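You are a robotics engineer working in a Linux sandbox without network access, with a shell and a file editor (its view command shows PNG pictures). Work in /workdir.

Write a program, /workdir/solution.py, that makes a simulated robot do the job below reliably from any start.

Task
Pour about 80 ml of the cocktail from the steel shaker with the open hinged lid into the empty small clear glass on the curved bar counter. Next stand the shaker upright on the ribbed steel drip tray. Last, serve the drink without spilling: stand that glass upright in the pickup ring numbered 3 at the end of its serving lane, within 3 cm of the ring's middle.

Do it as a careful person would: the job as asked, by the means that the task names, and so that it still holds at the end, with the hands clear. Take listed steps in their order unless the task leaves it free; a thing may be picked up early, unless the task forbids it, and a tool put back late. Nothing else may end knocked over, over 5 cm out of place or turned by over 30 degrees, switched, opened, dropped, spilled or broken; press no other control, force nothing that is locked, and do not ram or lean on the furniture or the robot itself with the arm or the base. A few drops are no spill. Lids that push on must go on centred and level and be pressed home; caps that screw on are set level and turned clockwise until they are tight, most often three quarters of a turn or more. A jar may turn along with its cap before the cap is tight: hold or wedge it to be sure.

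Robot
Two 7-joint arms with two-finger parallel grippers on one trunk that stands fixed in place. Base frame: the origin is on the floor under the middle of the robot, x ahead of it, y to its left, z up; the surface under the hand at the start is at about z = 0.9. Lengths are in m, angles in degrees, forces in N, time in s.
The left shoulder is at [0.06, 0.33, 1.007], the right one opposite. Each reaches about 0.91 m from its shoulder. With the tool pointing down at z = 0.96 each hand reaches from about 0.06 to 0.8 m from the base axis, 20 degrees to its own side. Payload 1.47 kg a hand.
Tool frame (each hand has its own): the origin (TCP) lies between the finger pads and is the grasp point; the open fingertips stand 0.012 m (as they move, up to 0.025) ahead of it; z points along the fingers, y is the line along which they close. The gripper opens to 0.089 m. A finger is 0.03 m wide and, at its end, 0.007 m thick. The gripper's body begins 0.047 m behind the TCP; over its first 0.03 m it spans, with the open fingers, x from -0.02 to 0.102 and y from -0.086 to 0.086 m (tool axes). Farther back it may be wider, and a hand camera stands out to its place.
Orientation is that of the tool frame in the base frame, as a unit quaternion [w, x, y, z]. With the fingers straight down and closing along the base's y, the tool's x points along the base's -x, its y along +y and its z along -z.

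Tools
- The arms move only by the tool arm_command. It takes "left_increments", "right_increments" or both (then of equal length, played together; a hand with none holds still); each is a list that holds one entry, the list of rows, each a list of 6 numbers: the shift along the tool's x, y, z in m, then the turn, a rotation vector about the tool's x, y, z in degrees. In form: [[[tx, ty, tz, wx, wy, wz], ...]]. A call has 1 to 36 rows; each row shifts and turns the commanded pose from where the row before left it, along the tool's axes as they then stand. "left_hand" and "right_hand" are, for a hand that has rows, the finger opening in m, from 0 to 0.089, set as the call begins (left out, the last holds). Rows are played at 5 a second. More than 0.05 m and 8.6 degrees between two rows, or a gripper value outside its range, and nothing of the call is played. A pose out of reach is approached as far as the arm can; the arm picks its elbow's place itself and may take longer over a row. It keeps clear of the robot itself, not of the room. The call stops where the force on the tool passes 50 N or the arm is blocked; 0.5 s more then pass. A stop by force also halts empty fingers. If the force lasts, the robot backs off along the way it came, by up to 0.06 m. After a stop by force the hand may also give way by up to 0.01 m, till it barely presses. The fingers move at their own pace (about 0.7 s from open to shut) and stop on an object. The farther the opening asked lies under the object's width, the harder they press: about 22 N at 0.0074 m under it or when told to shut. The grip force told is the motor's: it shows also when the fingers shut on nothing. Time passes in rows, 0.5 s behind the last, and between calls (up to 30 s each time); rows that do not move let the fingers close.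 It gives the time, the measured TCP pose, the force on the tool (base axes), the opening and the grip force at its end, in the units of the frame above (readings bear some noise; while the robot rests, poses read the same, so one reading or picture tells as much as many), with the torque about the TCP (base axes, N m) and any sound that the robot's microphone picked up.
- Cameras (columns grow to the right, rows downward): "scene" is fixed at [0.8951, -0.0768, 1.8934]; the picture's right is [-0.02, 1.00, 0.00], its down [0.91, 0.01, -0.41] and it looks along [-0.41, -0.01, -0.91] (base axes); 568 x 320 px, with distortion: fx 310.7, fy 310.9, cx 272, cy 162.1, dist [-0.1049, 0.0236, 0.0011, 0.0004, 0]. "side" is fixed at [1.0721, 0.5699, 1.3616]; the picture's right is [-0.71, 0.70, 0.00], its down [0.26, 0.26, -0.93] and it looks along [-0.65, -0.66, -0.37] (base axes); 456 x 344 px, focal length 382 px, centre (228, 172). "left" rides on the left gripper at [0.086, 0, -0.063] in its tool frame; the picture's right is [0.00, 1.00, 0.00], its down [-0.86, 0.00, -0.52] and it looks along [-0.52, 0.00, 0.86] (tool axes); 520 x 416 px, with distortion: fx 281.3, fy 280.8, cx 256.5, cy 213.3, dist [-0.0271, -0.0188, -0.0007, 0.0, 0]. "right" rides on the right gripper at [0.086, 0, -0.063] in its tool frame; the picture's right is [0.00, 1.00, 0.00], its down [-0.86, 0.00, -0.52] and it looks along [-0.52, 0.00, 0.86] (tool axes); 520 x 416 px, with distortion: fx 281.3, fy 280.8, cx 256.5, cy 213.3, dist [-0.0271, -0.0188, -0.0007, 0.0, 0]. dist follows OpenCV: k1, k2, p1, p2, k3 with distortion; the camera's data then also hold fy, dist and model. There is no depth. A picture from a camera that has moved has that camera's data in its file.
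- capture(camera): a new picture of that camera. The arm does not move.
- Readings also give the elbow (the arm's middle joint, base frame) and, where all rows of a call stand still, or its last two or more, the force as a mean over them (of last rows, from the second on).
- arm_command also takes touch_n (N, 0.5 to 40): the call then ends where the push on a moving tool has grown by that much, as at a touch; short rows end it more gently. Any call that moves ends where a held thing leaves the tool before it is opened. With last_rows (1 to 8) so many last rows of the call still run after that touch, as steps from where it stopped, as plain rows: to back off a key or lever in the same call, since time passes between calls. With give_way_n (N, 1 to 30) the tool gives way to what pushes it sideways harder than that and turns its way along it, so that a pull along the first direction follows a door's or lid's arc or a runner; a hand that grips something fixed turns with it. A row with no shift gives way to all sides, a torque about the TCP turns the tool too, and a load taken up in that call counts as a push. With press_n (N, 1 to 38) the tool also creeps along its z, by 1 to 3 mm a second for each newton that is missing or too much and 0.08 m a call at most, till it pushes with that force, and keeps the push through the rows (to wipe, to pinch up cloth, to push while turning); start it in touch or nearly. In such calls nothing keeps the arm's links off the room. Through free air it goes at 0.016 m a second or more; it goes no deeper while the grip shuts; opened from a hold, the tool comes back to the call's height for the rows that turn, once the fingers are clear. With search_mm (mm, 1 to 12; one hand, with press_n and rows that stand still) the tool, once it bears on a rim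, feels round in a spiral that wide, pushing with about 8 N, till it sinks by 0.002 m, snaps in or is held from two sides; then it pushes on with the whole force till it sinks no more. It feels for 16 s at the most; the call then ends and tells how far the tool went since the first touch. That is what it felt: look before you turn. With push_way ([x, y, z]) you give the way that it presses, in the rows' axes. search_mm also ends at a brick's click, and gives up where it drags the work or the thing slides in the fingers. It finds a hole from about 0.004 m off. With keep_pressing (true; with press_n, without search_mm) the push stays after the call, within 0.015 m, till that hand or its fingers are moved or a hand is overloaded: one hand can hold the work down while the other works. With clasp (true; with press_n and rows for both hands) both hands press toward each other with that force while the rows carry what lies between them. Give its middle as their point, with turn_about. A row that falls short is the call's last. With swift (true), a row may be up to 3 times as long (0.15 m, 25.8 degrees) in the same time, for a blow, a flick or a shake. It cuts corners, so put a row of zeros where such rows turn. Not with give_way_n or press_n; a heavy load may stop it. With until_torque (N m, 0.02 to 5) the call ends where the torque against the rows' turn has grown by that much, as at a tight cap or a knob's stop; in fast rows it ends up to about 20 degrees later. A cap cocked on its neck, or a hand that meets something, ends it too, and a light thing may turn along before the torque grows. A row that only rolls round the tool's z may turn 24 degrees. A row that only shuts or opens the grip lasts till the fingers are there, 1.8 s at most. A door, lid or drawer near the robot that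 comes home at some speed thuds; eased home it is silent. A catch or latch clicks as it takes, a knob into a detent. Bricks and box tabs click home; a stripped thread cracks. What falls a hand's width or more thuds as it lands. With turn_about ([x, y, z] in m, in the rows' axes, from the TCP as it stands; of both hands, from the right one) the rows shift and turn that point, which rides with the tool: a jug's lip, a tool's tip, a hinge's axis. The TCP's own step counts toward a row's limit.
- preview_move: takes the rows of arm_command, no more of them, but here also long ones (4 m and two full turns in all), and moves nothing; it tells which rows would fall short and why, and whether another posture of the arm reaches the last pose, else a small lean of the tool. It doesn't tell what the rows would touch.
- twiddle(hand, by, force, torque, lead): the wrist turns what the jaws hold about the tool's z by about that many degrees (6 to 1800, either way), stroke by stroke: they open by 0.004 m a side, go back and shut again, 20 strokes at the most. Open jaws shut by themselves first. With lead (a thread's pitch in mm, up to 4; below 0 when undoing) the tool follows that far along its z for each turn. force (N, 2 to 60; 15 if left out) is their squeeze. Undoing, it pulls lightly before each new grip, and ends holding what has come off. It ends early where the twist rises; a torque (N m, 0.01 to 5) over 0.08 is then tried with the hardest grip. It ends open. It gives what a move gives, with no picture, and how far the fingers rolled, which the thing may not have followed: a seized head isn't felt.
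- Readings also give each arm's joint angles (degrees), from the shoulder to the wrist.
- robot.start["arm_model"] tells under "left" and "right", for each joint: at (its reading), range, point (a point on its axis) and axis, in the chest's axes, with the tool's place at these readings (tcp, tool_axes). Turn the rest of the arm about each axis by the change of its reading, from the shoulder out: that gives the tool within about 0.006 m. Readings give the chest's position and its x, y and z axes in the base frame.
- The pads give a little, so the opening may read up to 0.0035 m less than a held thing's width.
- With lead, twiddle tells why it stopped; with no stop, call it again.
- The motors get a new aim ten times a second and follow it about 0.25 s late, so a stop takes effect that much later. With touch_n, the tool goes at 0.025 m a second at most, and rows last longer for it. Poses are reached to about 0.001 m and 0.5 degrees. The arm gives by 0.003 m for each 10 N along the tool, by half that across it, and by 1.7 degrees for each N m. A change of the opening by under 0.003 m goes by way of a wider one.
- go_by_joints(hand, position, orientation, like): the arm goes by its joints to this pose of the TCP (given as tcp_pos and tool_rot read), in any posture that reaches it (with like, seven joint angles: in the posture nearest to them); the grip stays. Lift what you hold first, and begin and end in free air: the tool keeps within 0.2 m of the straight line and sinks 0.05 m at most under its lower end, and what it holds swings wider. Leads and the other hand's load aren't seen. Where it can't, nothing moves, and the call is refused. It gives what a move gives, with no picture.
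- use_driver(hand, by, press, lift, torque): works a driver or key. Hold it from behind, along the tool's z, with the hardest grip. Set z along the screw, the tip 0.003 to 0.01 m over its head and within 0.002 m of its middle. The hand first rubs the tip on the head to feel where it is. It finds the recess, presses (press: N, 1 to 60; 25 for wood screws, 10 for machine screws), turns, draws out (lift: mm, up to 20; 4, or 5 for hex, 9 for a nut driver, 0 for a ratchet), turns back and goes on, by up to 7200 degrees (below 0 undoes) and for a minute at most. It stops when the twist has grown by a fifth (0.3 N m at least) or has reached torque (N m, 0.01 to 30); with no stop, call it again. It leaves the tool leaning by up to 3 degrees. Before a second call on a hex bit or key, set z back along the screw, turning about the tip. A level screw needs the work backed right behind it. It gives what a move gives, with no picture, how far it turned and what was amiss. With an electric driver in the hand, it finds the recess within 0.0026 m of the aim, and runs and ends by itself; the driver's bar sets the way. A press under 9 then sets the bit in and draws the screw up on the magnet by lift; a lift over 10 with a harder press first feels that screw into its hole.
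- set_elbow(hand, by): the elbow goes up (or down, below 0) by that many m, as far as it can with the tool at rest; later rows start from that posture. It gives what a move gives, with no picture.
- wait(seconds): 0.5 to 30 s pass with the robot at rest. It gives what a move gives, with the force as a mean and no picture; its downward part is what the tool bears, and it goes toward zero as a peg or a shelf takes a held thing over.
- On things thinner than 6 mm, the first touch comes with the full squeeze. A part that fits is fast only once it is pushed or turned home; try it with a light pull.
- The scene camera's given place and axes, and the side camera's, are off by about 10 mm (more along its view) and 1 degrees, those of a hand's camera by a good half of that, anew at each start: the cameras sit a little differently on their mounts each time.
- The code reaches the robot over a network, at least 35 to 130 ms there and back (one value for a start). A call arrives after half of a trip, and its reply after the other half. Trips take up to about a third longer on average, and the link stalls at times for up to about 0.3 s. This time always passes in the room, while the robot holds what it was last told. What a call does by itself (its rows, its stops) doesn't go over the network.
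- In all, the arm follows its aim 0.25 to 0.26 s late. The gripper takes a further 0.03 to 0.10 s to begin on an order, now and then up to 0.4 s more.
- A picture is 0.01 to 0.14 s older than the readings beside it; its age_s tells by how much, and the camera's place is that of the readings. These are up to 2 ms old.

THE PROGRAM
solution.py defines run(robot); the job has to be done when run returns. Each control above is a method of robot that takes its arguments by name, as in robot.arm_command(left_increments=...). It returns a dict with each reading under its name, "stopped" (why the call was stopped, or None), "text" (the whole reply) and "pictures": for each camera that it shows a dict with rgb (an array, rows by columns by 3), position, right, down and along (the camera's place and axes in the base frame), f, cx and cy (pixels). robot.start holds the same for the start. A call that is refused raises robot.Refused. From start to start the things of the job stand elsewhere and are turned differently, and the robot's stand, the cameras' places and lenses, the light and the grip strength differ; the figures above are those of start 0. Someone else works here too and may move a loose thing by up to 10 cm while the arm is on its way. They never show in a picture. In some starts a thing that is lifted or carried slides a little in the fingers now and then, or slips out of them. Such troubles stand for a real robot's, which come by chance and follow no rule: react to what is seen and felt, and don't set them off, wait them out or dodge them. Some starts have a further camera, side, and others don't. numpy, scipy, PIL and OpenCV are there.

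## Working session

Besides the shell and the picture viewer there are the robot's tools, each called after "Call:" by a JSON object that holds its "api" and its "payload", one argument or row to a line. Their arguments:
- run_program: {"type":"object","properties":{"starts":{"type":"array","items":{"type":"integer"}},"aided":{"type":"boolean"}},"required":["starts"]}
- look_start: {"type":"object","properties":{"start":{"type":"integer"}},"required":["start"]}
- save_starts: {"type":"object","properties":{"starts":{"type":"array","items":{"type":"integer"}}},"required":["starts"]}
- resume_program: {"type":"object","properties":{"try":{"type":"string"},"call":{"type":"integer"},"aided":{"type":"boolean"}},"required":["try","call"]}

Start 0 reads:
time_s: 0.0
left_tcp_pos: [0.3093, 0.0839, 1.2748]
left_tool_rot: [0.0, 0.0, 1.0, 0.0]
left_contact_force: [0.7, -0.1, -0.1]
left_moment: [-0.02, -0.03, 0.01]
left_grip_width: 0.0885
left_grip_force: 0.2
left_joint angles: [42.6, -10.5, 1.6, 75.0, 0.3, 115.4, -135.7]
left_elbow: [0.0586, 0.3304, 1.3073]
right_tcp_pos: [0.27, -0.1727, 1.291]
right_tool_rot: [0.0, 0.0, 1.0, 0.0]
right_contact_force: [-0.5, 0.1, 1.1]
right_moment: [0.02, -0.03, 0.01]
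right_grip_width: 0.0886
right_grip_force: 0.0
right_joint angles: [54.1, -24.1, -9.5, 82.8, -4.5, 120.9, -136.9]
right_elbow: [0.0266, -0.3947, 1.2973]
chest position: [0.0, -0.0002, 1.007]
chest axes: [[1.0, 0.0, 0.0], [0.0, 1.0, 0.0], [0.0, 0.0, 1.0]]
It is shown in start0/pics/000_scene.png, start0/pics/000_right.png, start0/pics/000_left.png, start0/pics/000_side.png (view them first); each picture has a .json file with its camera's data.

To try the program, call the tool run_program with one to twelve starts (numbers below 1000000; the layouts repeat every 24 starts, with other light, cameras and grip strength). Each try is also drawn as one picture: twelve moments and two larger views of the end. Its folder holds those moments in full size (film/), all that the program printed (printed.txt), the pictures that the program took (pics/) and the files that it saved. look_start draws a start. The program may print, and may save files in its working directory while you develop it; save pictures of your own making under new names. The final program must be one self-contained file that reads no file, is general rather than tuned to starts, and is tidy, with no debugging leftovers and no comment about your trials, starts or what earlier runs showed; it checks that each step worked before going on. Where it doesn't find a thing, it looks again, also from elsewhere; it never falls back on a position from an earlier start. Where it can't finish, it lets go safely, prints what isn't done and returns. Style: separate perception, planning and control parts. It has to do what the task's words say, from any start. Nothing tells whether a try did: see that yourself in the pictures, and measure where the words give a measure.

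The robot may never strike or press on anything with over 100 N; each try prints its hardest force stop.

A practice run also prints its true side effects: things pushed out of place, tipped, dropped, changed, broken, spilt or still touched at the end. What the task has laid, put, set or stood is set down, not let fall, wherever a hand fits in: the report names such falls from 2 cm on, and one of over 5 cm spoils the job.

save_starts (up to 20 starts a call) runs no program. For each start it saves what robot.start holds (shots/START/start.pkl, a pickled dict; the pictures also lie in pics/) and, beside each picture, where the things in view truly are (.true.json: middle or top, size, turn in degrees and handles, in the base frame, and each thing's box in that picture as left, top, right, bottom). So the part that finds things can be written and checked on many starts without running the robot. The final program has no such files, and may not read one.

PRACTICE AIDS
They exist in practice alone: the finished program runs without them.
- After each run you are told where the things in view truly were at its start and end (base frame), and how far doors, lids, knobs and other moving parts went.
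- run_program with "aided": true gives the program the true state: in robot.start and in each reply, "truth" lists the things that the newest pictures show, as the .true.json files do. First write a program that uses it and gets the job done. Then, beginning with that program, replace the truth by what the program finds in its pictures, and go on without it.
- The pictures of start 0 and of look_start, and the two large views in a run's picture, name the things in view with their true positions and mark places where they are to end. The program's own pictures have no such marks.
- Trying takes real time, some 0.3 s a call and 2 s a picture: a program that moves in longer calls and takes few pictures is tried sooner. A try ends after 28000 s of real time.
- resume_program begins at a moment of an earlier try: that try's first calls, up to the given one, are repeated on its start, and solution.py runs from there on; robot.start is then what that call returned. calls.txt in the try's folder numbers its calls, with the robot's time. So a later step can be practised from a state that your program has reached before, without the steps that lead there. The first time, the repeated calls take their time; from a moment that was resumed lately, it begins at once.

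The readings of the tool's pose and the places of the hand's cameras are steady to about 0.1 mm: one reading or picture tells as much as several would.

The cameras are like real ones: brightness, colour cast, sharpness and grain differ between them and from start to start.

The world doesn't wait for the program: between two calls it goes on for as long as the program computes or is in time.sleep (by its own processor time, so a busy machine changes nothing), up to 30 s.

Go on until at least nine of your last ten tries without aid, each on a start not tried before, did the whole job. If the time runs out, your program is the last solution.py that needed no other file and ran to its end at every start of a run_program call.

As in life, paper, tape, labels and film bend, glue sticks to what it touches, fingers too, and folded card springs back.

```bash
cd /workdir; ls -laR . | head -50; for f in start0/pics/*.json; do echo $f; cat $f; echo; done; nproc; free -g; python3 -V
```

```text
.:
total 16
drwxr-xr-x  4 agent agent 4096 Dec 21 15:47 .
drwxr-xr-x 22 root  root  4096 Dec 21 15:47 ..
drwxr-xr-x  2 agent agent 4096 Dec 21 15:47 pics
drwxr-xr-x  3 agent agent 4096 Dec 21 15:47 start0

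./pics:
total 8
drwxr-xr-x 2 agent agent 4096 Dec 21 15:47 .
drwxr-xr-x 4 agent agent 4096 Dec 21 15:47 ..

./start0:
total 12
drwxr-xr-x 3 agent agent 4096 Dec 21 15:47 .
drwxr-xr-x 4 agent agent 4096 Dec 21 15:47 ..
drwxr-xr-x 2 agent agent 4096 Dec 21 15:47 pics

./start0/pics:
total 920
drwxr-xr-x 2 agent agent   4096 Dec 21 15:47 .
drwxr-xr-x 3 agent agent   4096 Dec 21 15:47 ..
-rw-r--r-- 1 agent agent    272 Jan  1  1970 000_left.json
-rw-r--r-- 1 agent agent 252108 Jan  1  1970 000_left.png
-rw-r--r-- 1 agent agent    274 Jan  1  1970 000_right.json
-rw-r--r-- 1 agent agent 244266 Jan  1  1970 000_right.png
-rw-r--r-- 1 agent agent    276 Jan  1  1970 000_scene.json
-rw-r--r-- 1 agent agent 212922 Jan  1  1970 000_scene.png
-rw-r--r-- 1 agent agent    198 Jan  1  1970 000_side.json
-rw-r--r-- 1 agent agent 203065 Jan  1  1970 000_side.png
start0/pics/000_left.json
{"position": [0.2235, 0.0846, 1.3387], "right": [-0.0004, 1.0, 0.0009], "down": [0.8558, -0.0001, 0.5173], "along": [0.5173, 0.001, -0.8558], "f": 281.3, "cx": 256.5, "cy": 213.3, "fy": 280.8, "dist": [-0.0271, -0.0188, -0.0007, 0.0, 0], "model": "radial", "age_s": 0.025}
start0/pics/000_right.json
{"position": [0.1836, -0.1721, 1.3542], "right": [-0.0003, 1.0, 0.0006], "down": [0.8557, -0.0001, 0.5174], "along": [0.5174, 0.0008, -0.8557], "f": 281.3, "cx": 256.5, "cy": 213.3, "fy": 280.8, "dist": [-0.0271, -0.0188, -0.0007, 0.0, 0], "model": "radial", "age_s": 0.023}
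start0/pics/000_scene.json
{"position": [0.8951, -0.0768, 1.8934], "right": [-0.0158, 0.9999, 0.0], "down": [0.913, 0.0145, -0.4076], "along": [-0.4076, -0.0065, -0.9132], "f": 310.7, "cx": 272.0, "cy": 162.1, "fy": 310.9, "dist": [-0.1049, 0.0236, 0.0011, 0.0004, 0], "model": "radial", "age_s": 0.103}
start0/pics/000_side.json
{"position": [1.0721, 0.5699, 1.3616], "right": [-0.7108, 0.7034, 0.0], "down": [0.2607, 0.2634, -0.9288], "along": [-0.6533, -0.6602, -0.3706], "f": 382.3, "cx": 228.0, "cy": 172.0, "age_s": 0.107}
2
               total        used        free      shared  buff/cache   available
Mem:               3           0           3           0           0           3
Swap:              0           0           0
Python 3.13.15
```

View /workdir/start0/pics/000_scene.png

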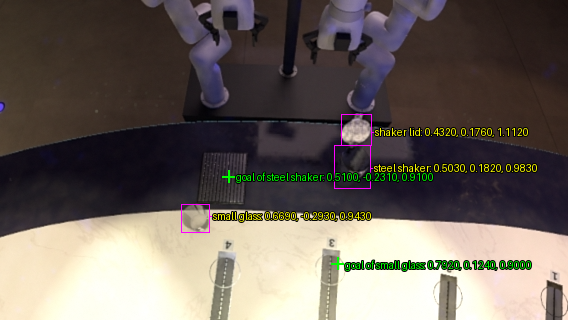

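View /workdir/start0/pics/000_side.png

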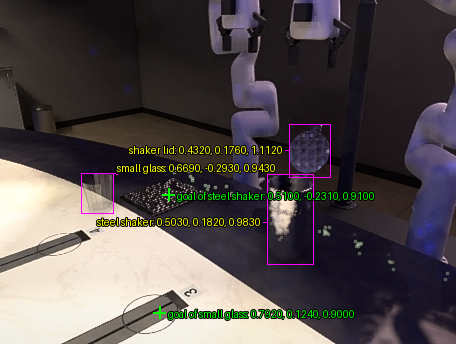

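View /workdir/start0/pics/000_left.png

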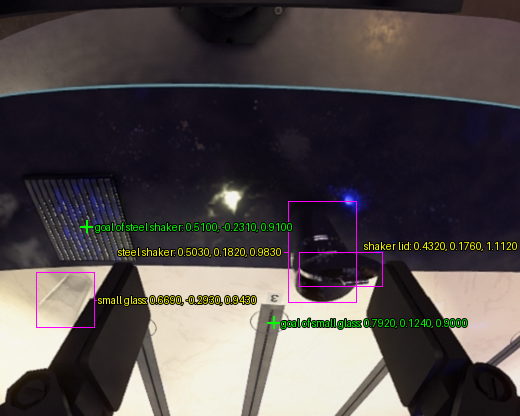

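View /workdir/start0/pics/000_right.png

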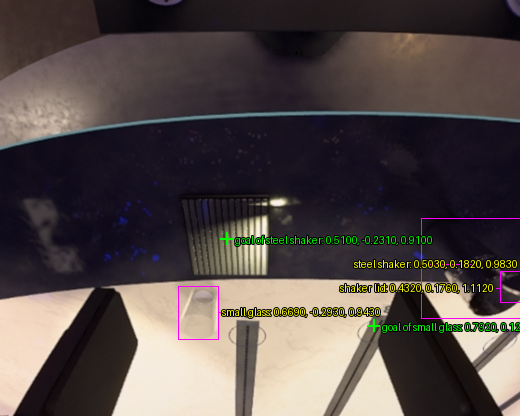

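Call:
{"api": "save_starts", "payload": {
  "starts": [0,1,2,3,4,5,6,7,8,9,10,11,12,13,14,15,16,17,18,19]
}}

```text
shots/0: start.pkl, pics/000_scene.true.json, pics/000_right.true.json, pics/000_left.true.json, pics/000_side.true.json
shots/1: start.pkl, pics/000_scene.true.json, pics/000_right.true.json, pics/000_left.true.json, pics/000_side.true.json
shots/2: start.pkl, pics/000_scene.true.json, pics/000_right.true.json, pics/000_left.true.json, pics/000_side.true.json
shots/3: start.pkl, pics/000_scene.true.json, pics/000_right.true.json, pics/000_left.true.json, pics/000_side.true.json
shots/4: start.pkl, pics/000_scene.true.json, pics/000_right.true.json, pics/000_left.true.json, pics/000_side.true.json
shots/5: start.pkl, pics/000_scene.true.json, pics/000_right.true.json, pics/000_left.true.json, pics/000_side.true.json
shots/6: start.pkl, pics/000_scene.true.json, pics/000_right.true.json, pics/000_left.true.json, pics/000_side.true.json
shots/7: start.pkl, pics/000_scene.true.json, pics/000_right.true.json, pics/000_left.true.json, pics/000_side.true.json
shots/8: start.pkl, pics/000_scene.true.json, pics/000_right.true.json, pics/000_left.true.json, pics/000_side.true.json
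shots/9: start.pkl, pics/000_scene.true.json, pics/000_right.true.json, pics/000_left.true.json, pics/000_side.true.json
shots/10: start.pkl, pics/000_scene.true.json, pics/000_right.true.json, pics/000_left.true.json, pics/000_side.true.json
shots/11: start.pkl, pics/000_scene.true.json, pics/000_right.true.json, pics/000_left.true.json, pics/000_side.true.json
shots/12: start.pkl, pics/000_scene.true.json, pics/000_right.true.json, pics/000_left.true.json, pics/000_side.true.json
shots/13: start.pkl, pics/000_scene.true.json, pics/000_right.true.json, pics/000_left.true.json, pics/000_side.true.json
shots/14: start.pkl, pics/000_scene.true.json, pics/000_right.true.json, pics/000_left.true.json, pics/000_side.true.json
shots/15: start.pkl, pics/000_scene.true.json, pics/000_right.true.json, pics/000_left.true.json, pics/000_side.true.json
shots/16: start.pkl, pics/000_scene.true.json, pics/000_right.true.json, pics/000_left.true.json, pics/000_side.true.json
shots/17: start.pkl, pics/000_scene.true.json, pics/000_right.true.json, pics/000_left.true.json, pics/000_side.true.json
shots/18: start.pkl, pics/000_scene.true.json, pics/000_right.true.json, pics/000_left.true.json, pics/000_side.true.json
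shots/19: start.pkl, pics/000_scene.true.json, pics/000_right.true.json, pics/000_left.true.json, pics/000_side.true.json
```

Call:
{"api": "save_starts", "payload": {
  "starts": [20,21,22,23,24,25,26,27,28,29,30,31,32,33,34,35,36,37,38,39]
}}

```text
shots/20: start.pkl, pics/000_scene.true.json, pics/000_right.true.json, pics/000_left.true.json, pics/000_side.true.json
shots/21: start.pkl, pics/000_scene.true.json, pics/000_right.true.json, pics/000_left.true.json, pics/000_side.true.json
shots/22: start.pkl, pics/000_scene.true.json, pics/000_right.true.json, pics/000_left.true.json, pics/000_side.true.json
shots/23: start.pkl, pics/000_scene.true.json, pics/000_right.true.json, pics/000_left.true.json, pics/000_side.true.json
shots/24: start.pkl, pics/000_scene.true.json, pics/000_right.true.json, pics/000_left.true.json, pics/000_side.true.json
shots/25: start.pkl, pics/000_scene.true.json, pics/000_right.true.json, pics/000_left.true.json, pics/000_side.true.json
shots/26: start.pkl, pics/000_scene.true.json, pics/000_right.true.json, pics/000_left.true.json, pics/000_side.true.json
shots/27: start.pkl, pics/000_scene.true.json, pics/000_right.true.json, pics/000_left.true.json, pics/000_side.true.json
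shots/28: start.pkl, pics/000_scene.true.json, pics/000_right.true.json, pics/000_left.true.json, pics/000_side.true.json
shots/29: start.pkl, pics/000_scene.true.json, pics/000_right.true.json, pics/000_left.true.json, pics/000_side.true.json
shots/30: start.pkl, pics/000_scene.true.json, pics/000_right.true.json, pics/000_left.true.json, pics/000_side.true.json
shots/31: start.pkl, pics/000_scene.true.json, pics/000_right.true.json, pics/000_left.true.json, pics/000_side.true.json
shots/32: start.pkl, pics/000_scene.true.json, pics/000_right.true.json, pics/000_left.true.json, pics/000_side.true.json
shots/33: start.pkl, pics/000_scene.true.json, pics/000_right.true.json, pics/000_left.true.json, pics/000_side.true.json
shots/34: start.pkl, pics/000_scene.true.json, pics/000_right.true.json, pics/000_left.true.json, pics/000_side.true.json
shots/35: start.pkl, pics/000_scene.true.json, pics/000_right.true.json, pics/000_left.true.json, pics/000_side.true.json
shots/36: start.pkl, pics/000_scene.true.json, pics/000_right.true.json, pics/000_left.true.json, pics/000_side.true.json
shots/37: start.pkl, pics/000_scene.true.json, pics/000_right.true.json, pics/000_left.true.json, pics/000_side.true.json
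shots/38: start.pkl, pics/000_scene.true.json, pics/000_right.true.json, pics/000_left.true.json, pics/000_side.true.json
shots/39: start.pkl, pics/000_scene.true.json, pics/000_right.true.json, pics/000_left.true.json, pics/000_side.true.json
```

```bash
cd /workdir; ls shots/0 shots/0/pics; cat shots/0/pics/000_scene.true.json; echo; python3 -c "
import pickle,pprint
s=pickle.load(open('shots/0/start.pkl','rb'))
for k,v in s.items():
    if k=='pictures':
        for c,p in v.items(): print(c,{a:(b.shape if a=='rgb' else b) for a,b in p.items()})
    else: print(k, pprint.pformat(v,width=200))
"; pip list 2>/dev/null; which gcc g++ cc
```

```text
shots/0:
pics
start.pkl

shots/0/pics:
000_left.json
000_left.png
000_left.true.json
000_right.json
000_right.png
000_right.true.json
000_scene.json
000_scene.png
000_scene.true.json
000_side.json
000_side.png
000_side.true.json
{"time_s": 0.0, "things": [{"name": "steel shaker", "centre": [0.503, 0.182, 0.983], "size": [0.086, 0.084, 0.165], "yaw": 95.0, "tilt": 0, "foot_top_z": [0.9, 1.065], "box": [334, 145, 370, 188]}, {"name": "small glass", "centre": [0.669, -0.293, 0.943], "size": [0.078, 0.076, 0.085], "yaw": 104.0, "tilt": 0, "foot_top_z": [0.9, 0.985], "box": [181, 204, 209, 232]}, {"name": "steel drip tray", "top": [0.51, -0.231, 0.91], "size": [0.144, 0.172], "yaw": -90.0}, {"name": "third pickup spot", "top": [0.792, 0.124, 0.9], "size": [0.12, 0.12], "yaw": 174.0}, {"name": "shaker lid", "centre": [0.432, 0.176, 1.112], "handles": [[0.411, 0.174, 1.158]], "moves": "turns", "axis": [0.09, -1.0, 0.0], "pivot": [0.455, 0.178, 1.068], "now": 115.2, "shut_open": [0.0, 120.0], "box": [341, 114, 371, 145]}]}
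stopped None
text ('time_s: 0.0\n'
 'left_tcp_pos: [0.3093, 0.0839, 1.2748]\n'
 'left_tool_rot: [0.0, 0.0, 1.0, 0.0]\n'
 'left_contact_force: [0.7, -0.1, -0.1]\n'
 'left_moment: [-0.02, -0.03, 0.01]\n'
 'left_grip_width: 0.0885\n'
 'left_grip_force: 0.2\n'
 'left_joint angles: [42.6, -10.5, 1.6, 75.0, 0.3, 115.4, -135.7]\n'
 'left_elbow: [0.0586, 0.3304, 1.3073]\n'
 'right_tcp_pos: [0.27, -0.1727, 1.291]\n'
 'right_tool_rot: [0.0, 0.0, 1.0, 0.0]\n'
 'right_contact_force: [-0.5, 0.1, 1.1]\n'
 'right_moment: [0.02, -0.03, 0.01]\n'
 'right_grip_width: 0.0886\n'
 'right_grip_force: 0.0\n'
 'right_joint angles: [54.1, -24.1, -9.5, 82.8, -4.5, 120.9, -136.9]\n'
 'right_elbow: [0.0266, -0.3947, 1.2973]\n'
 'chest position: [0.0, -0.0002, 1.007]\n'
 'chest axes: [[1.0, 0.0, 0.0], [0.0, 1.0, 0.0], [0.0, 0.0, 1.0]]')
time_s 0.0
left_tcp_pos [0.3093, 0.0839, 1.2748]
left_tool_rot [0.0, 0.0, 1.0, 0.0]
left_contact_force [0.7, -0.1, -0.1]
left_moment [-0.02, -0.03, 0.01]
left_grip_width 0.0885
left_grip_force 0.2
left_joint angles [42.6, -10.5, 1.6, 75.0, 0.3, 115.4, -135.7]
left_elbow [0.0586, 0.3304, 1.3073]
right_tcp_pos [0.27, -0.1727, 1.291]
right_tool_rot [0.0, 0.0, 1.0, 0.0]
right_contact_force [-0.5, 0.1, 1.1]
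right_moment [0.02, -0.03, 0.01]
right_grip_width 0.0886
right_grip_force 0.0
right_joint angles [54.1, -24.1, -9.5, 82.8, -4.5, 120.9, -136.9]
right_elbow [0.0266, -0.3947, 1.2973]
chest position [0.0, -0.0002, 1.007]
chest axes [[1.0, 0.0, 0.0], [0.0, 1.0, 0.0], [0.0, 0.0, 1.0]]
scene {'position': array([ 0.8951, -0.0768,  1.8934]), 'right': array([-0.0158,  0.9999,  0.    ]), 'down': array([ 0.913 ,  0.0145, -0.4076]), 'along': array([-0.4076, -0.0065, -0.9132]), 'f': 310.7, 'cx': 272.0, 'cy': 162.1, 'fy': 310.9, 'dist': array([-0.1049,  0.0236,  0.0011,  0.0004,  0.    ]), 'model': 'radial', 'age_s': 0.103, 'rgb': (320, 568, 3)}
right {'position': array([ 0.1836, -0.1721,  1.3542]), 'right': array([-3.e-04,  1.e+00,  6.e-04]), 'down': array([ 8.557e-01, -1.000e-04,  5.174e-01]), 'along': array([ 5.174e-01,  8.000e-04, -8.557e-01]), 'f': 281.3, 'cx': 256.5, 'cy': 213.3, 'fy': 280.8, 'dist': array([-0.0271, -0.0188, -0.0007,  0.    ,  0.    ]), 'model': 'radial', 'age_s': 0.023, 'rgb': (416, 520, 3)}
left {'position': array([0.2235, 0.0846, 1.3387]), 'right': array([-4.e-04,  1.e+00,  9.e-04]), 'down': array([ 8.558e-01, -1.000e-04,  5.173e-01]), 'along': array([ 0.5173,  0.001 , -0.8558]), 'f': 281.3, 'cx': 256.5, 'cy': 213.3, 'fy': 280.8, 'dist': array([-0.0271, -0.0188, -0.0007,  0.    ,  0.    ]), 'model': 'radial', 'age_s': 0.025, 'rgb': (416, 520, 3)}
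side {'position': array([1.0721, 0.5699, 1.3616]), 'right': array([-0.7108,  0.7034,  0.    ]), 'down': array([ 0.2607,  0.2634, -0.9288]), 'along': array([-0.6533, -0.6602, -0.3706]), 'f': 382.3, 'cx': 228.0, 'cy': 172.0, 'age_s': 0.107, 'rgb': (344, 456, 3)}
arm_model {'left': {'at': [42.64, -10.49, 1.56, 75.05, 0.33, 115.44, -135.67],
          'axis': [[0.0, 0.0, -1.0], [0.6774, 0.7356, 0.0], [0.1339, -0.1233, -0.9833], [0.6969, 0.7172, 0.005], [-0.6462, 0.6308, -0.4295], [0.6986, 0.7155, -0.0002], [0.0002, 0.0001, 1.0]],
          'point': [[0.06, 0.33, 0.0], [0.06, 0.33, 0.0], [0.0208, 0.3661, 0.2881], [0.0578, 0.3301, 0.2977], [0.2549, 0.137, 0.5148], [0.2549, 0.137, 0.5148], [0.3093, 0.0839, 0.4178]],
          'range': [[-175.0, 175.0], [-116.0, 118.0], [-175.0, 175.0], [-3.0, 181.0], [-175.0, 175.0], [-95.0, 178.0], [-175.0, 175.0]],
          'slides': [False, False, False, False, False, False, False],
          'tcp': [0.3093, 0.0839, 0.268],
          'tool_axes': [[-1.0, -0.0001, 0.0002], [-0.0001, 1.0, -0.0001], [-0.0002, -0.0001, -1.0]]},
 'right': {'at': [54.1, -24.11, -9.51, 82.83, -4.51, 120.9, -136.92],
           'axis': [[0.0, 0.0, 1.0], [-0.81, 0.5864, 0.0], [-0.2395, -0.3308, 0.9128], [-0.7104, 0.7005, 0.0675], [0.6267, 0.5861, 0.5136], [-0.6831, 0.7303, 0.0], [0.0, 0.0, -1.0]],
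           'point': [[0.06, -0.33, 0.0], [0.06, -0.33, 0.0], [-0.0102, -0.4269, 0.2674], [0.0246, -0.3937, 0.2886], [0.2144, -0.2246, 0.5308], [0.2144, -0.2246, 0.5308], [0.2699, -0.1726, 0.4338]],
           'range': [[-175.0, 175.0], [-116.0, 118.0], [-175.0, 175.0], [-3.0, 181.0], [-175.0, 175.0], [-95.0, 178.0], [-175.0, 175.0]],
           'slides': [False, False, False, False, False, False, False],
           'tcp': [0.2699, -0.1726, 0.284],
           'tool_axes': [[-1.0, -0.0001, 0.0], [-0.0001, 1.0, 0.0], [0.0, 0.0, -1.0]]}}which: no gcc in (/usr/local/sbin:/usr/local/bin:/usr/sbin:/usr/bin:/sbin:/bin)
which: no g++ in (/usr/local/sbin:/usr/local/bin:/usr/sbin:/usr/bin:/sbin:/bin)
which: no cc in (/usr/local/sbin:/usr/local/bin:/usr/sbin:/usr/bin:/sbin:/bin)
```

```bash
cd /workdir; cat > tr.py <<'E'
import json,pickle,sys
def truth(s):
    d={}
    for c in ['scene','side','left','right']:
        try: t=json.load(open(f'shots/{s}/pics/000_{c}.true.json'))
        except FileNotFoundError: continue
        for x in t['things']: d.setdefault(x['name'],x)
    return d
def start(s): return pickle.load(open(f'shots/{s}/start.pkl','rb'))
if __name__=='__main__':
  for s in range(40):
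    d=truth(s); st=start(s)
    sh=d['steel shaker'];g=d['small glass'];t=d['steel drip tray'];r=d.get('third pickup spot');l=d['shaker lid']
    print(s,'SH',sh['centre'],sh['size'],sh['yaw'],'G',g['centre'],g['size'],'T',t['top'],t['size'],t['yaw'],'R',r and r['top'],r and r['yaw'],'L',l['now'],l['axis'], [k for k in d if k not in('steel shaker','small glass','steel drip tray','third pickup spot','shaker lid')])
  for s in range(40):
    st=start(s); print(s,st['left_tcp_pos'],st['right_tcp_pos'],st['chest position'],{c:(p['rgb'].shape[:2],p['f']) for c,p in st['pictures'].items()},st['pictures']['scene']['position'], st['pictures'].get('side',{}).get('position'))
E
python3 tr.py; python3 -c "
import cv2,scipy,numpy,PIL;print(cv2.__version__,scipy.__version__,numpy.__version__)
import pkgutil;print([m.name for m in pkgutil.iter_modules() if 'site-packages' in str(m.module_finder)])"
```

```text
0 SH [0.503, 0.182, 0.983] [0.086, 0.084, 0.165] 95.0 G [0.669, -0.293, 0.943] [0.078, 0.076, 0.085] T [0.51, -0.231, 0.91] [0.144, 0.172] -90.0 R [0.792, 0.124, 0.9] 174.0 L 115.2 [0.09, -1.0, 0.0] []
1 SH [0.521, 0.205, 0.983] [0.086, 0.084, 0.165] 160.0 G [0.842, 0.098, 0.943] [0.078, 0.076, 0.085] T [0.51, -0.126, 0.91] [0.144, 0.172] -90.0 R [0.792, -0.026, 0.9] 174.0 L 115.2 [0.94, -0.34, 0.0] []
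2 SH [0.508, 0.352, 0.983] [0.086, 0.084, 0.165] 120.0 G [0.674, 0.263, 0.943] [0.078, 0.076, 0.085] T [0.51, -0.068, 0.91] [0.144, 0.172] -90.0 R [0.792, 0.124, 0.9] 174.0 L 115.2 [0.5, -0.86, 0.0] []
4.12.0 1.16.1 2.3.5
['OpenGL', 'PIL', 'absl', 'etils', 'fsspec', 'glfw', 'importlib_resources', 'mujoco', 'numpy', 'scipy', 'typing_extensions', 'zipp']Traceback (most recent call last):
  File "/workdir/tr.py", line 13, in <module>
    sh=d['steel shaker'];g=d['small glass'];t=d['steel drip tray'];r=d.get('third pickup spot');l=d['shaker lid']
                                                                                                  ~^^^^^^^^^^^^^^
KeyError: 'shaker lid'
```

```bash
cd /workdir; mkdir -p v; cat > mont.py <<'E'
import cv2,numpy as np
def mont(ims,cols,size=None,labels=None):
    if size is None: size=(max(i.shape[1] for i in ims),max(i.shape[0] for i in ims))
    rows=(len(ims)+cols-1)//cols
    M=np.zeros((rows*size[1],cols*size[0],3),np.uint8)
    for k,i in enumerate(ims):
        if i.ndim==2: i=np.dstack([i]*3)
        s=min(size[0]/i.shape[1],size[1]/i.shape[0])
        i=cv2.resize(i,(int(i.shape[1]*s),int(i.shape[0]*s)),interpolation=cv2.INTER_CUBIC if s>1 else cv2.INTER_AREA).copy()
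        if labels: cv2.putText(i,str(labels[k]),(4,16),0,0.55,(0,255,0),1)
        r,c=divmod(k,cols); M[r*size[1]:r*size[1]+i.shape[0],c*size[0]:c*size[0]+i.shape[1]]=i
    return M
E
python3 -c "
from mont import *
for a in (0,12):
  cv2.imwrite(f'v/scene{a}.png',mont([cv2.imread(f'shots/{s}/pics/000_scene.png') for s in range(a,a+12)],3,(600,380),list(range(a,a+12))))
"
```

```text
(no output)
```

```bash
cd /workdir; sed -i "s/l=d\['shaker lid'\]/l=d.get('shaker lid',{'now':0,'axis':0})/" tr.py; python3 tr.py
```

```text
0 SH [0.503, 0.182, 0.983] [0.086, 0.084, 0.165] 95.0 G [0.669, -0.293, 0.943] [0.078, 0.076, 0.085] T [0.51, -0.231, 0.91] [0.144, 0.172] -90.0 R [0.792, 0.124, 0.9] 174.0 L 115.2 [0.09, -1.0, 0.0] []
1 SH [0.521, 0.205, 0.983] [0.086, 0.084, 0.165] 160.0 G [0.842, 0.098, 0.943] [0.078, 0.076, 0.085] T [0.51, -0.126, 0.91] [0.144, 0.172] -90.0 R [0.792, -0.026, 0.9] 174.0 L 115.2 [0.94, -0.34, 0.0] []
2 SH [0.508, 0.352, 0.983] [0.086, 0.084, 0.165] 120.0 G [0.674, 0.263, 0.943] [0.078, 0.076, 0.085] T [0.51, -0.068, 0.91] [0.144, 0.172] -90.0 R [0.792, 0.124, 0.9] 174.0 L 115.2 [0.5, -0.86, 0.0] []
3 SH [0.666, 0.153, 0.983] [0.086, 0.084, 0.165] -108.0 G [0.538, -0.083, 0.943] [0.078, 0.076, 0.085] T [0.42, -0.26, 0.91] [0.144, 0.172] -90.0 R [0.792, 0.024, 0.9] 174.0 L 0 0 []
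4 SH [0.697, 0.004, 0.983] [0.086, 0.084, 0.165] -123.0 G [0.851, -0.048, 0.943] [0.078, 0.076, 0.085] T [0.51, -0.334, 0.91] [0.144, 0.172] -90.0 R [0.792, 0.024, 0.9] 174.0 L 115.2 [0.55, 0.84, 0.0] []
5 SH [0.466, 0.031, 0.983] [0.086, 0.084, 0.165] 81.0 G [0.632, 0.001, 0.943] [0.078, 0.076, 0.085] T [0.359, -0.21, 0.91] [0.144, 0.172] -90.0 R [0.792, 0.074, 0.9] 174.0 L 115.2 [-0.15, -0.99, 0.0] []
6 SH [0.774, 0.449, 0.983] [0.086, 0.084, 0.165] 124.0 G [0.914, 0.221, 0.943] [0.078, 0.076, 0.085] T [0.504, 0.14, 0.91] [0.144, 0.172] -90.0 R [0.742, 0.424, 0.9] 174.0 L 0 0 []
7 SH [0.799, -0.088, 0.983] [0.086, 0.084, 0.165] 143.0 G [0.924, -0.221, 0.943] [0.078, 0.076, 0.085] T [0.56, -0.344, 0.91] [0.144, 0.172] -90.0 R [0.842, 0.024, 0.9] 174.0 L 0 0 []
8 SH [0.935, 0.169, 0.983] [0.086, 0.084, 0.165] 121.0 G [0.91, -0.15, 0.943] [0.078, 0.076, 0.085] T [0.708, -0.06, 0.91] [0.144, 0.172] -90.0 R [0.842, 0.224, 0.9] 174.0 L 0 0 []
9 SH [0.663, 0.123, 0.983] [0.086, 0.084, 0.165] -22.0 G [0.823, -0.122, 0.943] [0.078, 0.076, 0.085] T [0.51, -0.076, 0.91] [0.144, 0.172] -90.0 R [0.792, 0.074, 0.9] 174.0 L 115.2 [-0.93, 0.37, 0.0] []
10 SH [0.817, 0.234, 0.983] [0.086, 0.084, 0.165] -158.0 G [0.849, -0.217, 0.943] [0.078, 0.076, 0.085] T [0.608, -0.21, 0.91] [0.144, 0.172] -90.0 R [0.792, 0.074, 0.9] 174.0 L 0 0 []
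11 SH [0.573, 0.159, 0.983] [0.086, 0.084, 0.165] 118.0 G [0.745, -0.33, 0.943] [0.078, 0.076, 0.085] T [0.51, -0.176, 0.91] [0.144, 0.172] -90.0 R [0.792, 0.074, 0.9] 174.0 L 115.2 [0.46, -0.89, 0.0] []
12 SH [0.793, -0.012, 0.983] [0.086, 0.084, 0.165] 22.0 G [0.775, -0.267, 0.943] [0.078, 0.076, 0.085] T [0.612, -0.21, 0.91] [0.144, 0.172] -90.0 R [0.792, 0.074, 0.9] 174.0 L 0 0 []
13 SH [0.427, 0.145, 0.983] [0.086, 0.084, 0.165] -110.0 G [0.734, 0.068, 0.943] [0.078, 0.076, 0.085] T [0.51, -0.209, 0.91] [0.144, 0.172] -90.0 R [0.792, 0.274, 0.9] 174.0 L 115.2 [0.33, 0.94, 0.0] []
14 SH [0.405, -0.044, 0.983] [0.086, 0.084, 0.165] 83.0 G [0.777, 0.001, 0.943] [0.078, 0.076, 0.085] T [0.51, -0.291, 0.91] [0.144, 0.172] -90.0 R [0.792, 0.124, 0.9] 174.0 L 115.2 [-0.12, -0.99, 0.0] []
15 SH [0.537, 0.175, 0.983] [0.086, 0.084, 0.165] 0.0 G [0.728, -0.081, 0.943] [0.078, 0.076, 0.085] T [0.51, -0.274, 0.91] [0.144, 0.172] -90.0 R [0.792, 0.124, 0.9] 174.0 L 115.2 [-1.0, 0.0, 0.0] []
16 SH [0.618, 0.337, 0.983] [0.086, 0.084, 0.165] -59.0 G [0.833, 0.161, 0.943] [0.078, 0.076, 0.085] T [0.46, -0.105, 0.91] [0.144, 0.172] -90.0 R [0.742, 0.324, 0.9] 174.0 L 115.2 [-0.52, 0.86, 0.0] []
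17 SH [0.532, 0.064, 0.983] [0.086, 0.084, 0.165] 142.0 G [0.583, -0.365, 0.943] [0.078, 0.076, 0.085] T [0.377, -0.21, 0.91] [0.144, 0.172] -90.0 R [0.792, 0.074, 0.9] 174.0 L 115.2 [0.79, -0.61, 0.0] []
18 SH [0.485, -0.02, 0.983] [0.086, 0.084, 0.165] -62.0 G [0.889, -0.244, 0.943] [0.078, 0.076, 0.085] T [0.51, -0.299, 0.91] [0.144, 0.172] -90.0 R [0.792, 0.074, 0.9] 174.0 L 115.2 [-0.48, 0.88, 0.0] []
19 SH [0.415, 0.298, 0.983] [0.086, 0.084, 0.165] -177.0 G [0.708, -0.092, 0.943] [0.078, 0.076, 0.085] T [0.454, -0.16, 0.91] [0.144, 0.172] -90.0 R [0.792, 0.124, 0.9] 174.0 L 116.6 [1.0, 0.06, 0.0] []
20 SH [0.722, -0.085, 0.983] [0.086, 0.084, 0.165] 156.0 G [0.74, -0.275, 0.943] [0.078, 0.076, 0.085] T [0.51, -0.285, 0.91] [0.144, 0.172] -90.0 R [0.792, 0.124, 0.9] 174.0 L 115.2 [0.91, -0.41, 0.0] []
21 SH [0.641, 0.167, 0.983] [0.086, 0.084, 0.165] 136.0 G [0.884, -0.15, 0.943] [0.078, 0.076, 0.085] T [0.51, -0.282, 0.91] [0.144, 0.172] -90.0 R [0.792, 0.074, 0.9] 174.0 L 115.2 [0.72, -0.69, 0.0] []
22 SH [0.559, 0.106, 0.983] [0.086, 0.084, 0.165] -94.0 G [0.907, -0.173, 0.943] [0.078, 0.076, 0.085] T [0.691, -0.31, 0.91] [0.144, 0.172] -90.0 R [0.792, -0.026, 0.9] 174.0 L 115.2 [0.07, 1.0, 0.0] []
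23 SH [0.701, 0.093, 0.983] [0.086, 0.084, 0.165] -171.0 G [0.493, -0.011, 0.943] [0.078, 0.076, 0.085] T [0.473, -0.16, 0.91] [0.144, 0.172] -90.0 R [0.792, 0.124, 0.9] 174.0 L 115.2 [0.99, 0.15, 0.0] []
24 SH [0.503, 0.182, 0.983] [0.086, 0.084, 0.165] 95.0 G [0.669, -0.293, 0.943] [0.078, 0.076, 0.085] T [0.51, -0.231, 0.91] [0.144, 0.172] -90.0 R [0.792, 0.124, 0.9] 174.0 L 115.2 [0.09, -1.0, 0.0] []
25 SH [0.521, 0.205, 0.983] [0.086, 0.084, 0.165] 160.0 G [0.842, 0.098, 0.943] [0.078, 0.076, 0.085] T [0.51, -0.126, 0.91] [0.144, 0.172] -90.0 R [0.792, -0.026, 0.9] 174.0 L 115.2 [0.94, -0.34, 0.0] []
26 SH [0.508, 0.352, 0.983] [0.086, 0.084, 0.165] 120.0 G [0.674, 0.263, 0.943] [0.078, 0.076, 0.085] T [0.51, -0.068, 0.91] [0.144, 0.172] -90.0 R [0.792, 0.124, 0.9] 174.0 L 115.2 [0.5, -0.86, 0.0] []
27 SH [0.666, 0.153, 0.983] [0.086, 0.084, 0.165] -108.0 G [0.538, -0.083, 0.943] [0.078, 0.076, 0.085] T [0.42, -0.26, 0.91] [0.144, 0.172] -90.0 R [0.792, 0.024, 0.9] 174.0 L 115.2 [0.31, 0.95, 0.0] []
28 SH [0.697, 0.004, 0.983] [0.086, 0.084, 0.165] -123.0 G [0.851, -0.048, 0.943] [0.078, 0.076, 0.085] T [0.51, -0.334, 0.91] [0.144, 0.172] -90.0 R [0.792, 0.024, 0.9] 174.0 L 115.2 [0.55, 0.84, 0.0] []
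29 SH [0.466, 0.031, 0.983] [0.086, 0.084, 0.165] 81.0 G [0.632, 0.001, 0.943] [0.078, 0.076, 0.085] T [0.359, -0.21, 0.91] [0.144, 0.172] -90.0 R [0.792, 0.074, 0.9] 174.0 L 115.2 [-0.15, -0.99, 0.0] []
30 SH [0.774, 0.449, 0.983] [0.086, 0.084, 0.165] 124.0 G [0.914, 0.221, 0.943] [0.078, 0.076, 0.085] T [0.504, 0.14, 0.91] [0.144, 0.172] -90.0 R [0.742, 0.424, 0.9] 174.0 L 0 0 []
31 SH [0.799, -0.088, 0.983] [0.086, 0.084, 0.165] 143.0 G [0.924, -0.221, 0.943] [0.078, 0.076, 0.085] T [0.56, -0.344, 0.91] [0.144, 0.172] -90.0 R [0.842, 0.024, 0.9] 174.0 L 115.2 [0.8, -0.6, 0.0] []
32 SH [0.935, 0.169, 0.983] [0.086, 0.084, 0.165] 121.0 G [0.91, -0.15, 0.943] [0.078, 0.076, 0.085] T [0.708, -0.06, 0.91] [0.144, 0.172] -90.0 R [0.842, 0.224, 0.9] 174.0 L 0 0 []
33 SH [0.663, 0.123, 0.983] [0.086, 0.084, 0.165] -22.0 G [0.823, -0.122, 0.943] [0.078, 0.076, 0.085] T [0.51, -0.076, 0.91] [0.144, 0.172] -90.0 R [0.792, 0.074, 0.9] 174.0 L 115.2 [-0.93, 0.37, 0.0] []
34 SH [0.817, 0.234, 0.983] [0.086, 0.084, 0.165] -158.0 G [0.849, -0.217, 0.943] [0.078, 0.076, 0.085] T [0.608, -0.21, 0.91] [0.144, 0.172] -90.0 R [0.792, 0.074, 0.9] 174.0 L 0 0 []
35 SH [0.573, 0.159, 0.983] [0.086, 0.084, 0.165] 118.0 G [0.745, -0.33, 0.943] [0.078, 0.076, 0.085] T [0.51, -0.176, 0.91] [0.144, 0.172] -90.0 R [0.792, 0.074, 0.9] 174.0 L 115.2 [0.46, -0.89, 0.0] []
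36 SH [0.793, -0.012, 0.983] [0.086, 0.084, 0.165] 22.0 G [0.775, -0.267, 0.943] [0.078, 0.076, 0.085] T [0.612, -0.21, 0.91] [0.144, 0.172] -90.0 R [0.792, 0.074, 0.9] 174.0 L 115.2 [-0.93, -0.37, 0.0] []
37 SH [0.427, 0.145, 0.983] [0.086, 0.084, 0.165] -110.0 G [0.734, 0.068, 0.943] [0.078, 0.076, 0.085] T [0.51, -0.209, 0.91] [0.144, 0.172] -90.0 R [0.792, 0.274, 0.9] 174.0 L 115.2 [0.33, 0.94, 0.0] []
38 SH [0.405, -0.044, 0.983] [0.086, 0.084, 0.165] 83.0 G [0.777, 0.001, 0.943] [0.078, 0.076, 0.085] T [0.51, -0.291, 0.91] [0.144, 0.172] -90.0 R [0.792, 0.124, 0.9] 174.0 L 115.2 [-0.12, -0.99, 0.0] []
39 SH [0.537, 0.175, 0.983] [0.086, 0.084, 0.165] 0.0 G [0.728, -0.081, 0.943] [0.078, 0.076, 0.085] T [0.51, -0.274, 0.91] [0.144, 0.172] -90.0 R [0.792, 0.124, 0.9] 174.0 L 115.2 [-1.0, 0.0, 0.0] []
0 [0.3093, 0.0839, 1.2748] [0.27, -0.1727, 1.291] [0.0, -0.0002, 1.007] {'scene': ((320, 568), 310.7), 'right': ((416, 520), 281.3), 'left': ((416, 520), 281.3), 'side': ((344, 456), 382.3)} [ 0.8951 -0.0768  1.8934] [1.0721 0.5699 1.3616]
1 [0.3624, 0.1481, 1.2431] [0.3009, -0.1101, 1.3006] [0.0, 0.0001, 1.0069] {'scene': ((320, 568), 295.5), 'right': ((416, 520), 281.3), 'left': ((416, 520), 281.3), 'side': ((344, 456), 352.0)} [0.8142 0.1031 1.8934] [ 1.354  -0.1489  1.2615]
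2 [0.2883, 0.2649, 1.2216] [0.315, -0.0588, 1.2482] [0.0, -0.0001, 1.0069] {'scene': ((320, 568), 408.8), 'right': ((416, 520), 281.3), 'left': ((416, 520), 281.3), 'side': ((344, 456), 384.5)} [0.4855 0.1433 1.9577] [ 1.1414 -0.3957  1.4265]
3 [0.2973, 0.1198, 1.3084] [0.2843, -0.1475, 1.306] [0.0001, -0.0, 1.007] {'scene': ((320, 568), 408.8), 'right': ((416, 520), 281.3), 'left': ((416, 520), 281.3), 'side': ((344, 456), 472.6)} [0.4382 0.1562 1.928 ] [ 1.2514 -0.91    1.5195]
4 [0.3689, 0.1312, 1.2359] [0.2832, -0.1498, 1.3149] [-0.0001, 0.0001, 1.0071] {'scene': ((320, 568), 328.7), 'right': ((416, 520), 281.3), 'left': ((416, 520), 281.3), 'side': ((344, 456), 404.2)} [ 0.7515 -0.2264  1.8972] [ 0.9941 -0.7924  1.3238]
5 [0.3761, 0.1092, 1.22] [0.3503, -0.1748, 1.2374] [-0.0, 0.0, 1.007] {'scene': ((320, 568), 278.6), 'right': ((416, 520), 281.3), 'left': ((416, 520), 281.3), 'side': ((344, 456), 357.2)} [0.562  0.0329 1.9837] [1.3288 0.0336 1.3217]
6 [0.1904, 0.5932, 1.2416] [0.3199, -0.0155, 1.2615] [0.0001, -0.0001, 1.007] {'scene': ((320, 568), 338.3), 'right': ((416, 520), 281.3), 'left': ((416, 520), 281.3), 'side': ((344, 456), 450.3)} [0.315  0.2886 2.0239] [1.4765 0.0501 1.2781]
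7 [0.3181, 0.0371, 1.3245] [0.304, -0.2468, 1.2666] [-0.0001, -0.0001, 1.0071] {'scene': ((320, 568), 270.7), 'right': ((416, 520), 281.3), 'left': ((416, 520), 281.3), 'side': ((344, 456), 451.4)} [ 0.7803 -0.2607  1.9683] [ 1.3082 -0.6733  1.3331]
8 [0.2735, 0.5319, 1.3096] [0.2834, -0.1496, 1.2778] [-0.0, 0.0001, 1.0071] {'scene': ((320, 568), 313.4), 'right': ((416, 520), 281.3), 'left': ((416, 520), 281.3), 'side': ((344, 456), 391.2)} [0.9597 0.3285 2.0305] [ 0.946  -0.7313  1.3692]
9 [0.3653, 0.1411, 1.219] [0.2912, -0.1336, 1.2908] [-0.0, 0.0001, 1.007] {'scene': ((320, 568), 395.4), 'right': ((416, 520), 281.3), 'left': ((416, 520), 281.3), 'side': ((344, 456), 445.4)} [0.6349 0.0989 1.9163] [ 0.7511 -0.7431  1.3464]
10 [0.2914, 0.5111, 1.2569] [0.3433, -0.1884, 1.2264] [-0.0002, -0.0001, 1.0071] {'scene': ((320, 568), 359.1), 'right': ((416, 520), 281.3), 'left': ((416, 520), 281.3), 'side': ((344, 456), 384.1)} [0.7284 0.3286 2.037 ] [ 1.0805 -0.6935  1.2578]
11 [0.3059, 0.0954, 1.2761] [0.3192, -0.2265, 1.2856] [-0.0001, -0.0, 1.0071] {'scene': ((320, 568), 314.2), 'right': ((416, 520), 281.3), 'left': ((416, 520), 281.3), 'side': ((344, 456), 401.4)} [ 0.8669 -0.0342  1.8933] [ 1.1698 -0.6073  1.3384]
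12 [0.3971, 0.5462, 1.1962] [0.3464, -0.1825, 1.236] [0.0, 0.0001, 1.007] {'scene': ((320, 568), 387.6), 'right': ((416, 520), 281.3), 'left': ((416, 520), 281.3), 'side': ((344, 456), 456.6)} [0.8929 0.2318 1.9986] [ 1.4452 -0.2045  1.3628]
13 [0.3337, 0.2048, 1.2365] [0.3095, -0.0825, 1.2828] [0.0, -0.0002, 1.0071] {'scene': ((320, 568), 334.1), 'right': ((416, 520), 281.3), 'left': ((416, 520), 281.3), 'side': ((344, 456), 472.6)} [ 0.4522 -0.0416  1.9891] [ 1.1132 -0.969   1.5102]
14 [0.38, 0.0949, 1.196] [0.295, -0.1246, 1.2715] [-0.0001, 0.0001, 1.0071] {'scene': ((320, 568), 408.8), 'right': ((416, 520), 281.3), 'left': ((416, 520), 281.3), 'side': ((344, 456), 428.2)} [ 0.5972 -0.2776  1.965 ] [ 1.1001 -0.6958  1.3161]
15 [0.3726, 0.1196, 1.1961] [0.3394, -0.1951, 1.2811] [-0.0, 0.0, 1.007] {'scene': ((320, 568), 357.0), 'right': ((416, 520), 281.3), 'left': ((416, 520), 281.3), 'side': ((344, 456), 401.7)} [ 0.6763 -0.273   1.9074] [ 0.9151 -0.769   1.3575]
16 [0.3037, 0.247, 1.2671] [0.3882, -0.0506, 1.1959] [-0.0001, -0.0001, 1.007] {'scene': ((320, 568), 384.5), 'right': ((416, 520), 281.3), 'left': ((416, 520), 281.3), 'side': ((344, 456), 472.6)} [ 0.7015 -0.1143  1.9517] [ 1.2909 -0.3204  1.3075]
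17 [0.3824, 0.0844, 1.2219] [0.3108, -0.2383, 1.2329] [-0.0, -0.0001, 1.0071] {'scene': ((320, 568), 338.5), 'right': ((416, 520), 281.3), 'left': ((416, 520), 281.3), 'side': ((344, 456), 472.6)} [ 0.5078 -0.2425  1.9938] [ 0.8473 -0.8961  1.4008]
18 [0.3862, 0.0649, 1.196] [0.2791, -0.1574, 1.2999] [-0.0, -0.0001, 1.0072] {'scene': ((320, 568), 358.0), 'right': ((416, 520), 281.3), 'left': ((416, 520), 281.3), 'side': ((344, 456), 401.7)} [ 0.4242 -0.3664  1.9151] [1.2237 0.3961 1.3709]
19 [0.3571, 0.16, 1.2597] [0.327, -0.33, 1.2599] [-0.0001, -0.0001, 1.0069] {'scene': ((320, 568), 381.9), 'right': ((416, 520), 281.3), 'left': ((416, 520), 281.3), 'side': ((344, 456), 382.4)} [ 0.4962 -0.1394  1.9924] [1.3198 0.289  1.3492]
20 [0.3819, 0.0857, 1.196] [0.3272, -0.2145, 1.2392] [-0.0001, 0.0001, 1.007] {'scene': ((320, 568), 366.6), 'right': ((416, 520), 281.3), 'left': ((416, 520), 281.3), 'side': ((344, 456), 395.7)} [ 0.5708 -0.1602  1.9437] [ 1.3521 -0.2605  1.2965]
21 [0.3739, 0.1165, 1.2299] [0.2951, -0.125, 1.2883] [0.0002, 0.0, 1.0071] {'scene': ((320, 568), 355.1), 'right': ((416, 520), 281.3), 'left': ((416, 520), 281.3), 'side': ((344, 456), 412.8)} [0.5546 0.1369 1.9277] [1.0284 0.6243 1.3174]
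22 [0.3858, 0.0673, 1.1959] [0.3287, -0.2127, 1.2409] [0.0001, 0.0, 1.007] {'scene': ((320, 568), 359.7), 'right': ((416, 520), 281.3), 'left': ((416, 520), 281.3), 'side': ((344, 456), 419.0)} [ 0.5172 -0.1065  1.9619] [1.1527 0.507  1.3761]
23 [0.3595, 0.1555, 1.1958] [0.3706, -0.1271, 1.196] [0.0, 0.0002, 1.0069] {'scene': ((320, 568), 408.8), 'right': ((416, 520), 281.3), 'left': ((416, 520), 281.3), 'side': ((344, 456), 451.9)} [0.5244 0.2737 1.8917] [ 0.5559 -0.3164  1.8916]
24 [0.3744, 0.1146, 1.1961] [0.3372, -0.1989, 1.228] [-0.0001, -0.0001, 1.0069] {'scene': ((320, 568), 327.1), 'right': ((416, 520), 281.3), 'left': ((416, 520), 281.3), 'side': ((344, 456), 410.4)} [0.639  0.2587 1.8993] [ 0.8277 -0.8414  1.278 ]
25 [0.3644, 0.1439, 1.2306] [0.2938, -0.1278, 1.308] [0.0, -0.0002, 1.0072] {'scene': ((320, 568), 392.8), 'right': ((416, 520), 281.3), 'left': ((416, 520), 281.3), 'side': ((344, 456), 376.1)} [0.5908 0.3425 1.8715] [ 1.1027 -0.5549  1.3193]
26 [0.3215, 0.2235, 1.2295] [0.3201, -0.0132, 1.1959] [0.0, 0.0, 1.007] {'scene': ((320, 568), 315.1), 'right': ((416, 520), 281.3), 'left': ((416, 520), 281.3), 'side': ((344, 456), 385.3)} [ 0.4764 -0.1173  1.9181] [ 0.217  -0.5683  1.4292]
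27 [0.3775, 0.1039, 1.2298] [0.2895, -0.1375, 1.2808] [-0.0001, 0.0, 1.0071] {'scene': ((320, 568), 408.8), 'right': ((416, 520), 281.3), 'left': ((416, 520), 281.3), 'side': ((344, 456), 440.4)} [0.4595 0.0485 1.9513] [ 0.9483 -0.7169  1.4239]
28 [0.3696, 0.1299, 1.196] [0.3264, -0.2163, 1.238] [-0.0001, 0.0, 1.0069] {'scene': ((320, 568), 338.7), 'right': ((416, 520), 281.3), 'left': ((416, 520), 281.3), 'side': ((344, 456), 418.0)} [ 0.8595 -0.2275  1.865 ] [ 1.1421 -0.6895  1.2681]
29 [0.2977, 0.1188, 1.3016] [0.2989, -0.1163, 1.279] [-0.0, 0.0001, 1.0072] {'scene': ((320, 568), 408.8), 'right': ((416, 520), 281.3), 'left': ((416, 520), 281.3), 'side': ((344, 456), 361.9)} [ 0.5784 -0.1644  1.9834] [1.2534 0.3242 1.2522]
30 [0.1904, 0.5932, 1.2585] [0.3202, 0.0116, 1.1959] [-0.0001, -0.0002, 1.0069] {'scene': ((320, 568), 388.1), 'right': ((416, 520), 281.3), 'left': ((416, 520), 281.3), 'side': ((344, 456), 436.4)} [0.5967 0.0251 2.0158] [ 1.1236 -0.3636  1.4954]
31 [0.315, 0.0583, 1.2617] [0.3412, -0.1925, 1.2168] [0.0, 0.0001, 1.007] {'scene': ((320, 568), 277.6), 'right': ((416, 520), 281.3), 'left': ((416, 520), 281.3), 'side': ((344, 456), 432.3)} [ 0.788  -0.2325  1.962 ] [ 1.4676 -0.2116  1.3639]
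32 [0.3671, 0.1364, 1.2174] [0.3068, -0.0924, 1.2779] [0.0001, 0.0001, 1.0068] {'scene': ((320, 568), 276.7), 'right': ((416, 520), 281.3), 'left': ((416, 520), 281.3), 'side': ((344, 456), 400.9)} [0.9875 0.0785 1.8986] [ 1.1544 -0.6174  1.2943]
33 [0.293, 0.1298, 1.2702] [0.3507, -0.1739, 1.2212] [-0.0, 0.0001, 1.007] {'scene': ((320, 568), 373.7), 'right': ((416, 520), 281.3), 'left': ((416, 520), 281.3), 'side': ((344, 456), 462.7)} [0.7631 0.2119 1.8681] [ 0.1825 -0.6768  1.3221]
34 [0.2914, 0.5111, 1.294] [0.3414, -0.1917, 1.2405] [0.0001, -0.0, 1.007] {'scene': ((320, 568), 373.6), 'right': ((416, 520), 281.3), 'left': ((416, 520), 281.3), 'side': ((344, 456), 460.7)} [0.9345 0.2396 2.0117] [ 0.2854 -0.7212  1.4876]
35 [0.3123, 0.0723, 1.2761] [0.2501, -0.2004, 1.3219] [-0.0002, 0.0, 1.0071] {'scene': ((320, 568), 288.9), 'right': ((416, 520), 281.3), 'left': ((416, 520), 281.3), 'side': ((344, 456), 398.3)} [ 7.5970e-01 -1.1000e-03  1.9272e+00] [ 0.8802 -0.8352  1.2835]
36 [0.5271, 0.0697, 1.1957] [0.2733, -0.1676, 1.3251] [0.0001, 0.0001, 1.0069] {'scene': ((320, 568), 408.8), 'right': ((416, 520), 281.3), 'left': ((416, 520), 281.3), 'side': ((344, 456), 372.2)} [0.8524 0.151  2.2185] [1.2012 0.3661 1.3425]
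37 [0.3438, 0.1873, 1.2765] [0.3738, -0.1167, 1.2245] [0.0001, -0.0001, 1.0068] {'scene': ((320, 568), 348.2), 'right': ((416, 520), 281.3), 'left': ((416, 520), 281.3), 'side': ((344, 456), 373.6)} [ 0.6117 -0.3067  1.922 ] [0.7642 0.8538 1.2856]
38 [0.3554, 0.1641, 1.2183] [0.3652, -0.1404, 1.2491] [0.0001, -0.0, 1.0069] {'scene': ((320, 568), 372.5), 'right': ((416, 520), 281.3), 'left': ((416, 520), 281.3), 'side': ((344, 456), 372.1)} [0.5209 0.2474 1.9243] [1.1149 0.4904 1.3622]
39 [0.3779, 0.1031, 1.2344] [0.3579, -0.1587, 1.2455] [0.0, 0.0001, 1.0071] {'scene': ((320, 568), 389.1), 'right': ((416, 520), 281.3), 'left': ((416, 520), 281.3), 'side': ((344, 456), 399.9)} [ 0.7928 -0.186   1.8996] [ 0.8972 -0.8013  1.2705]
```

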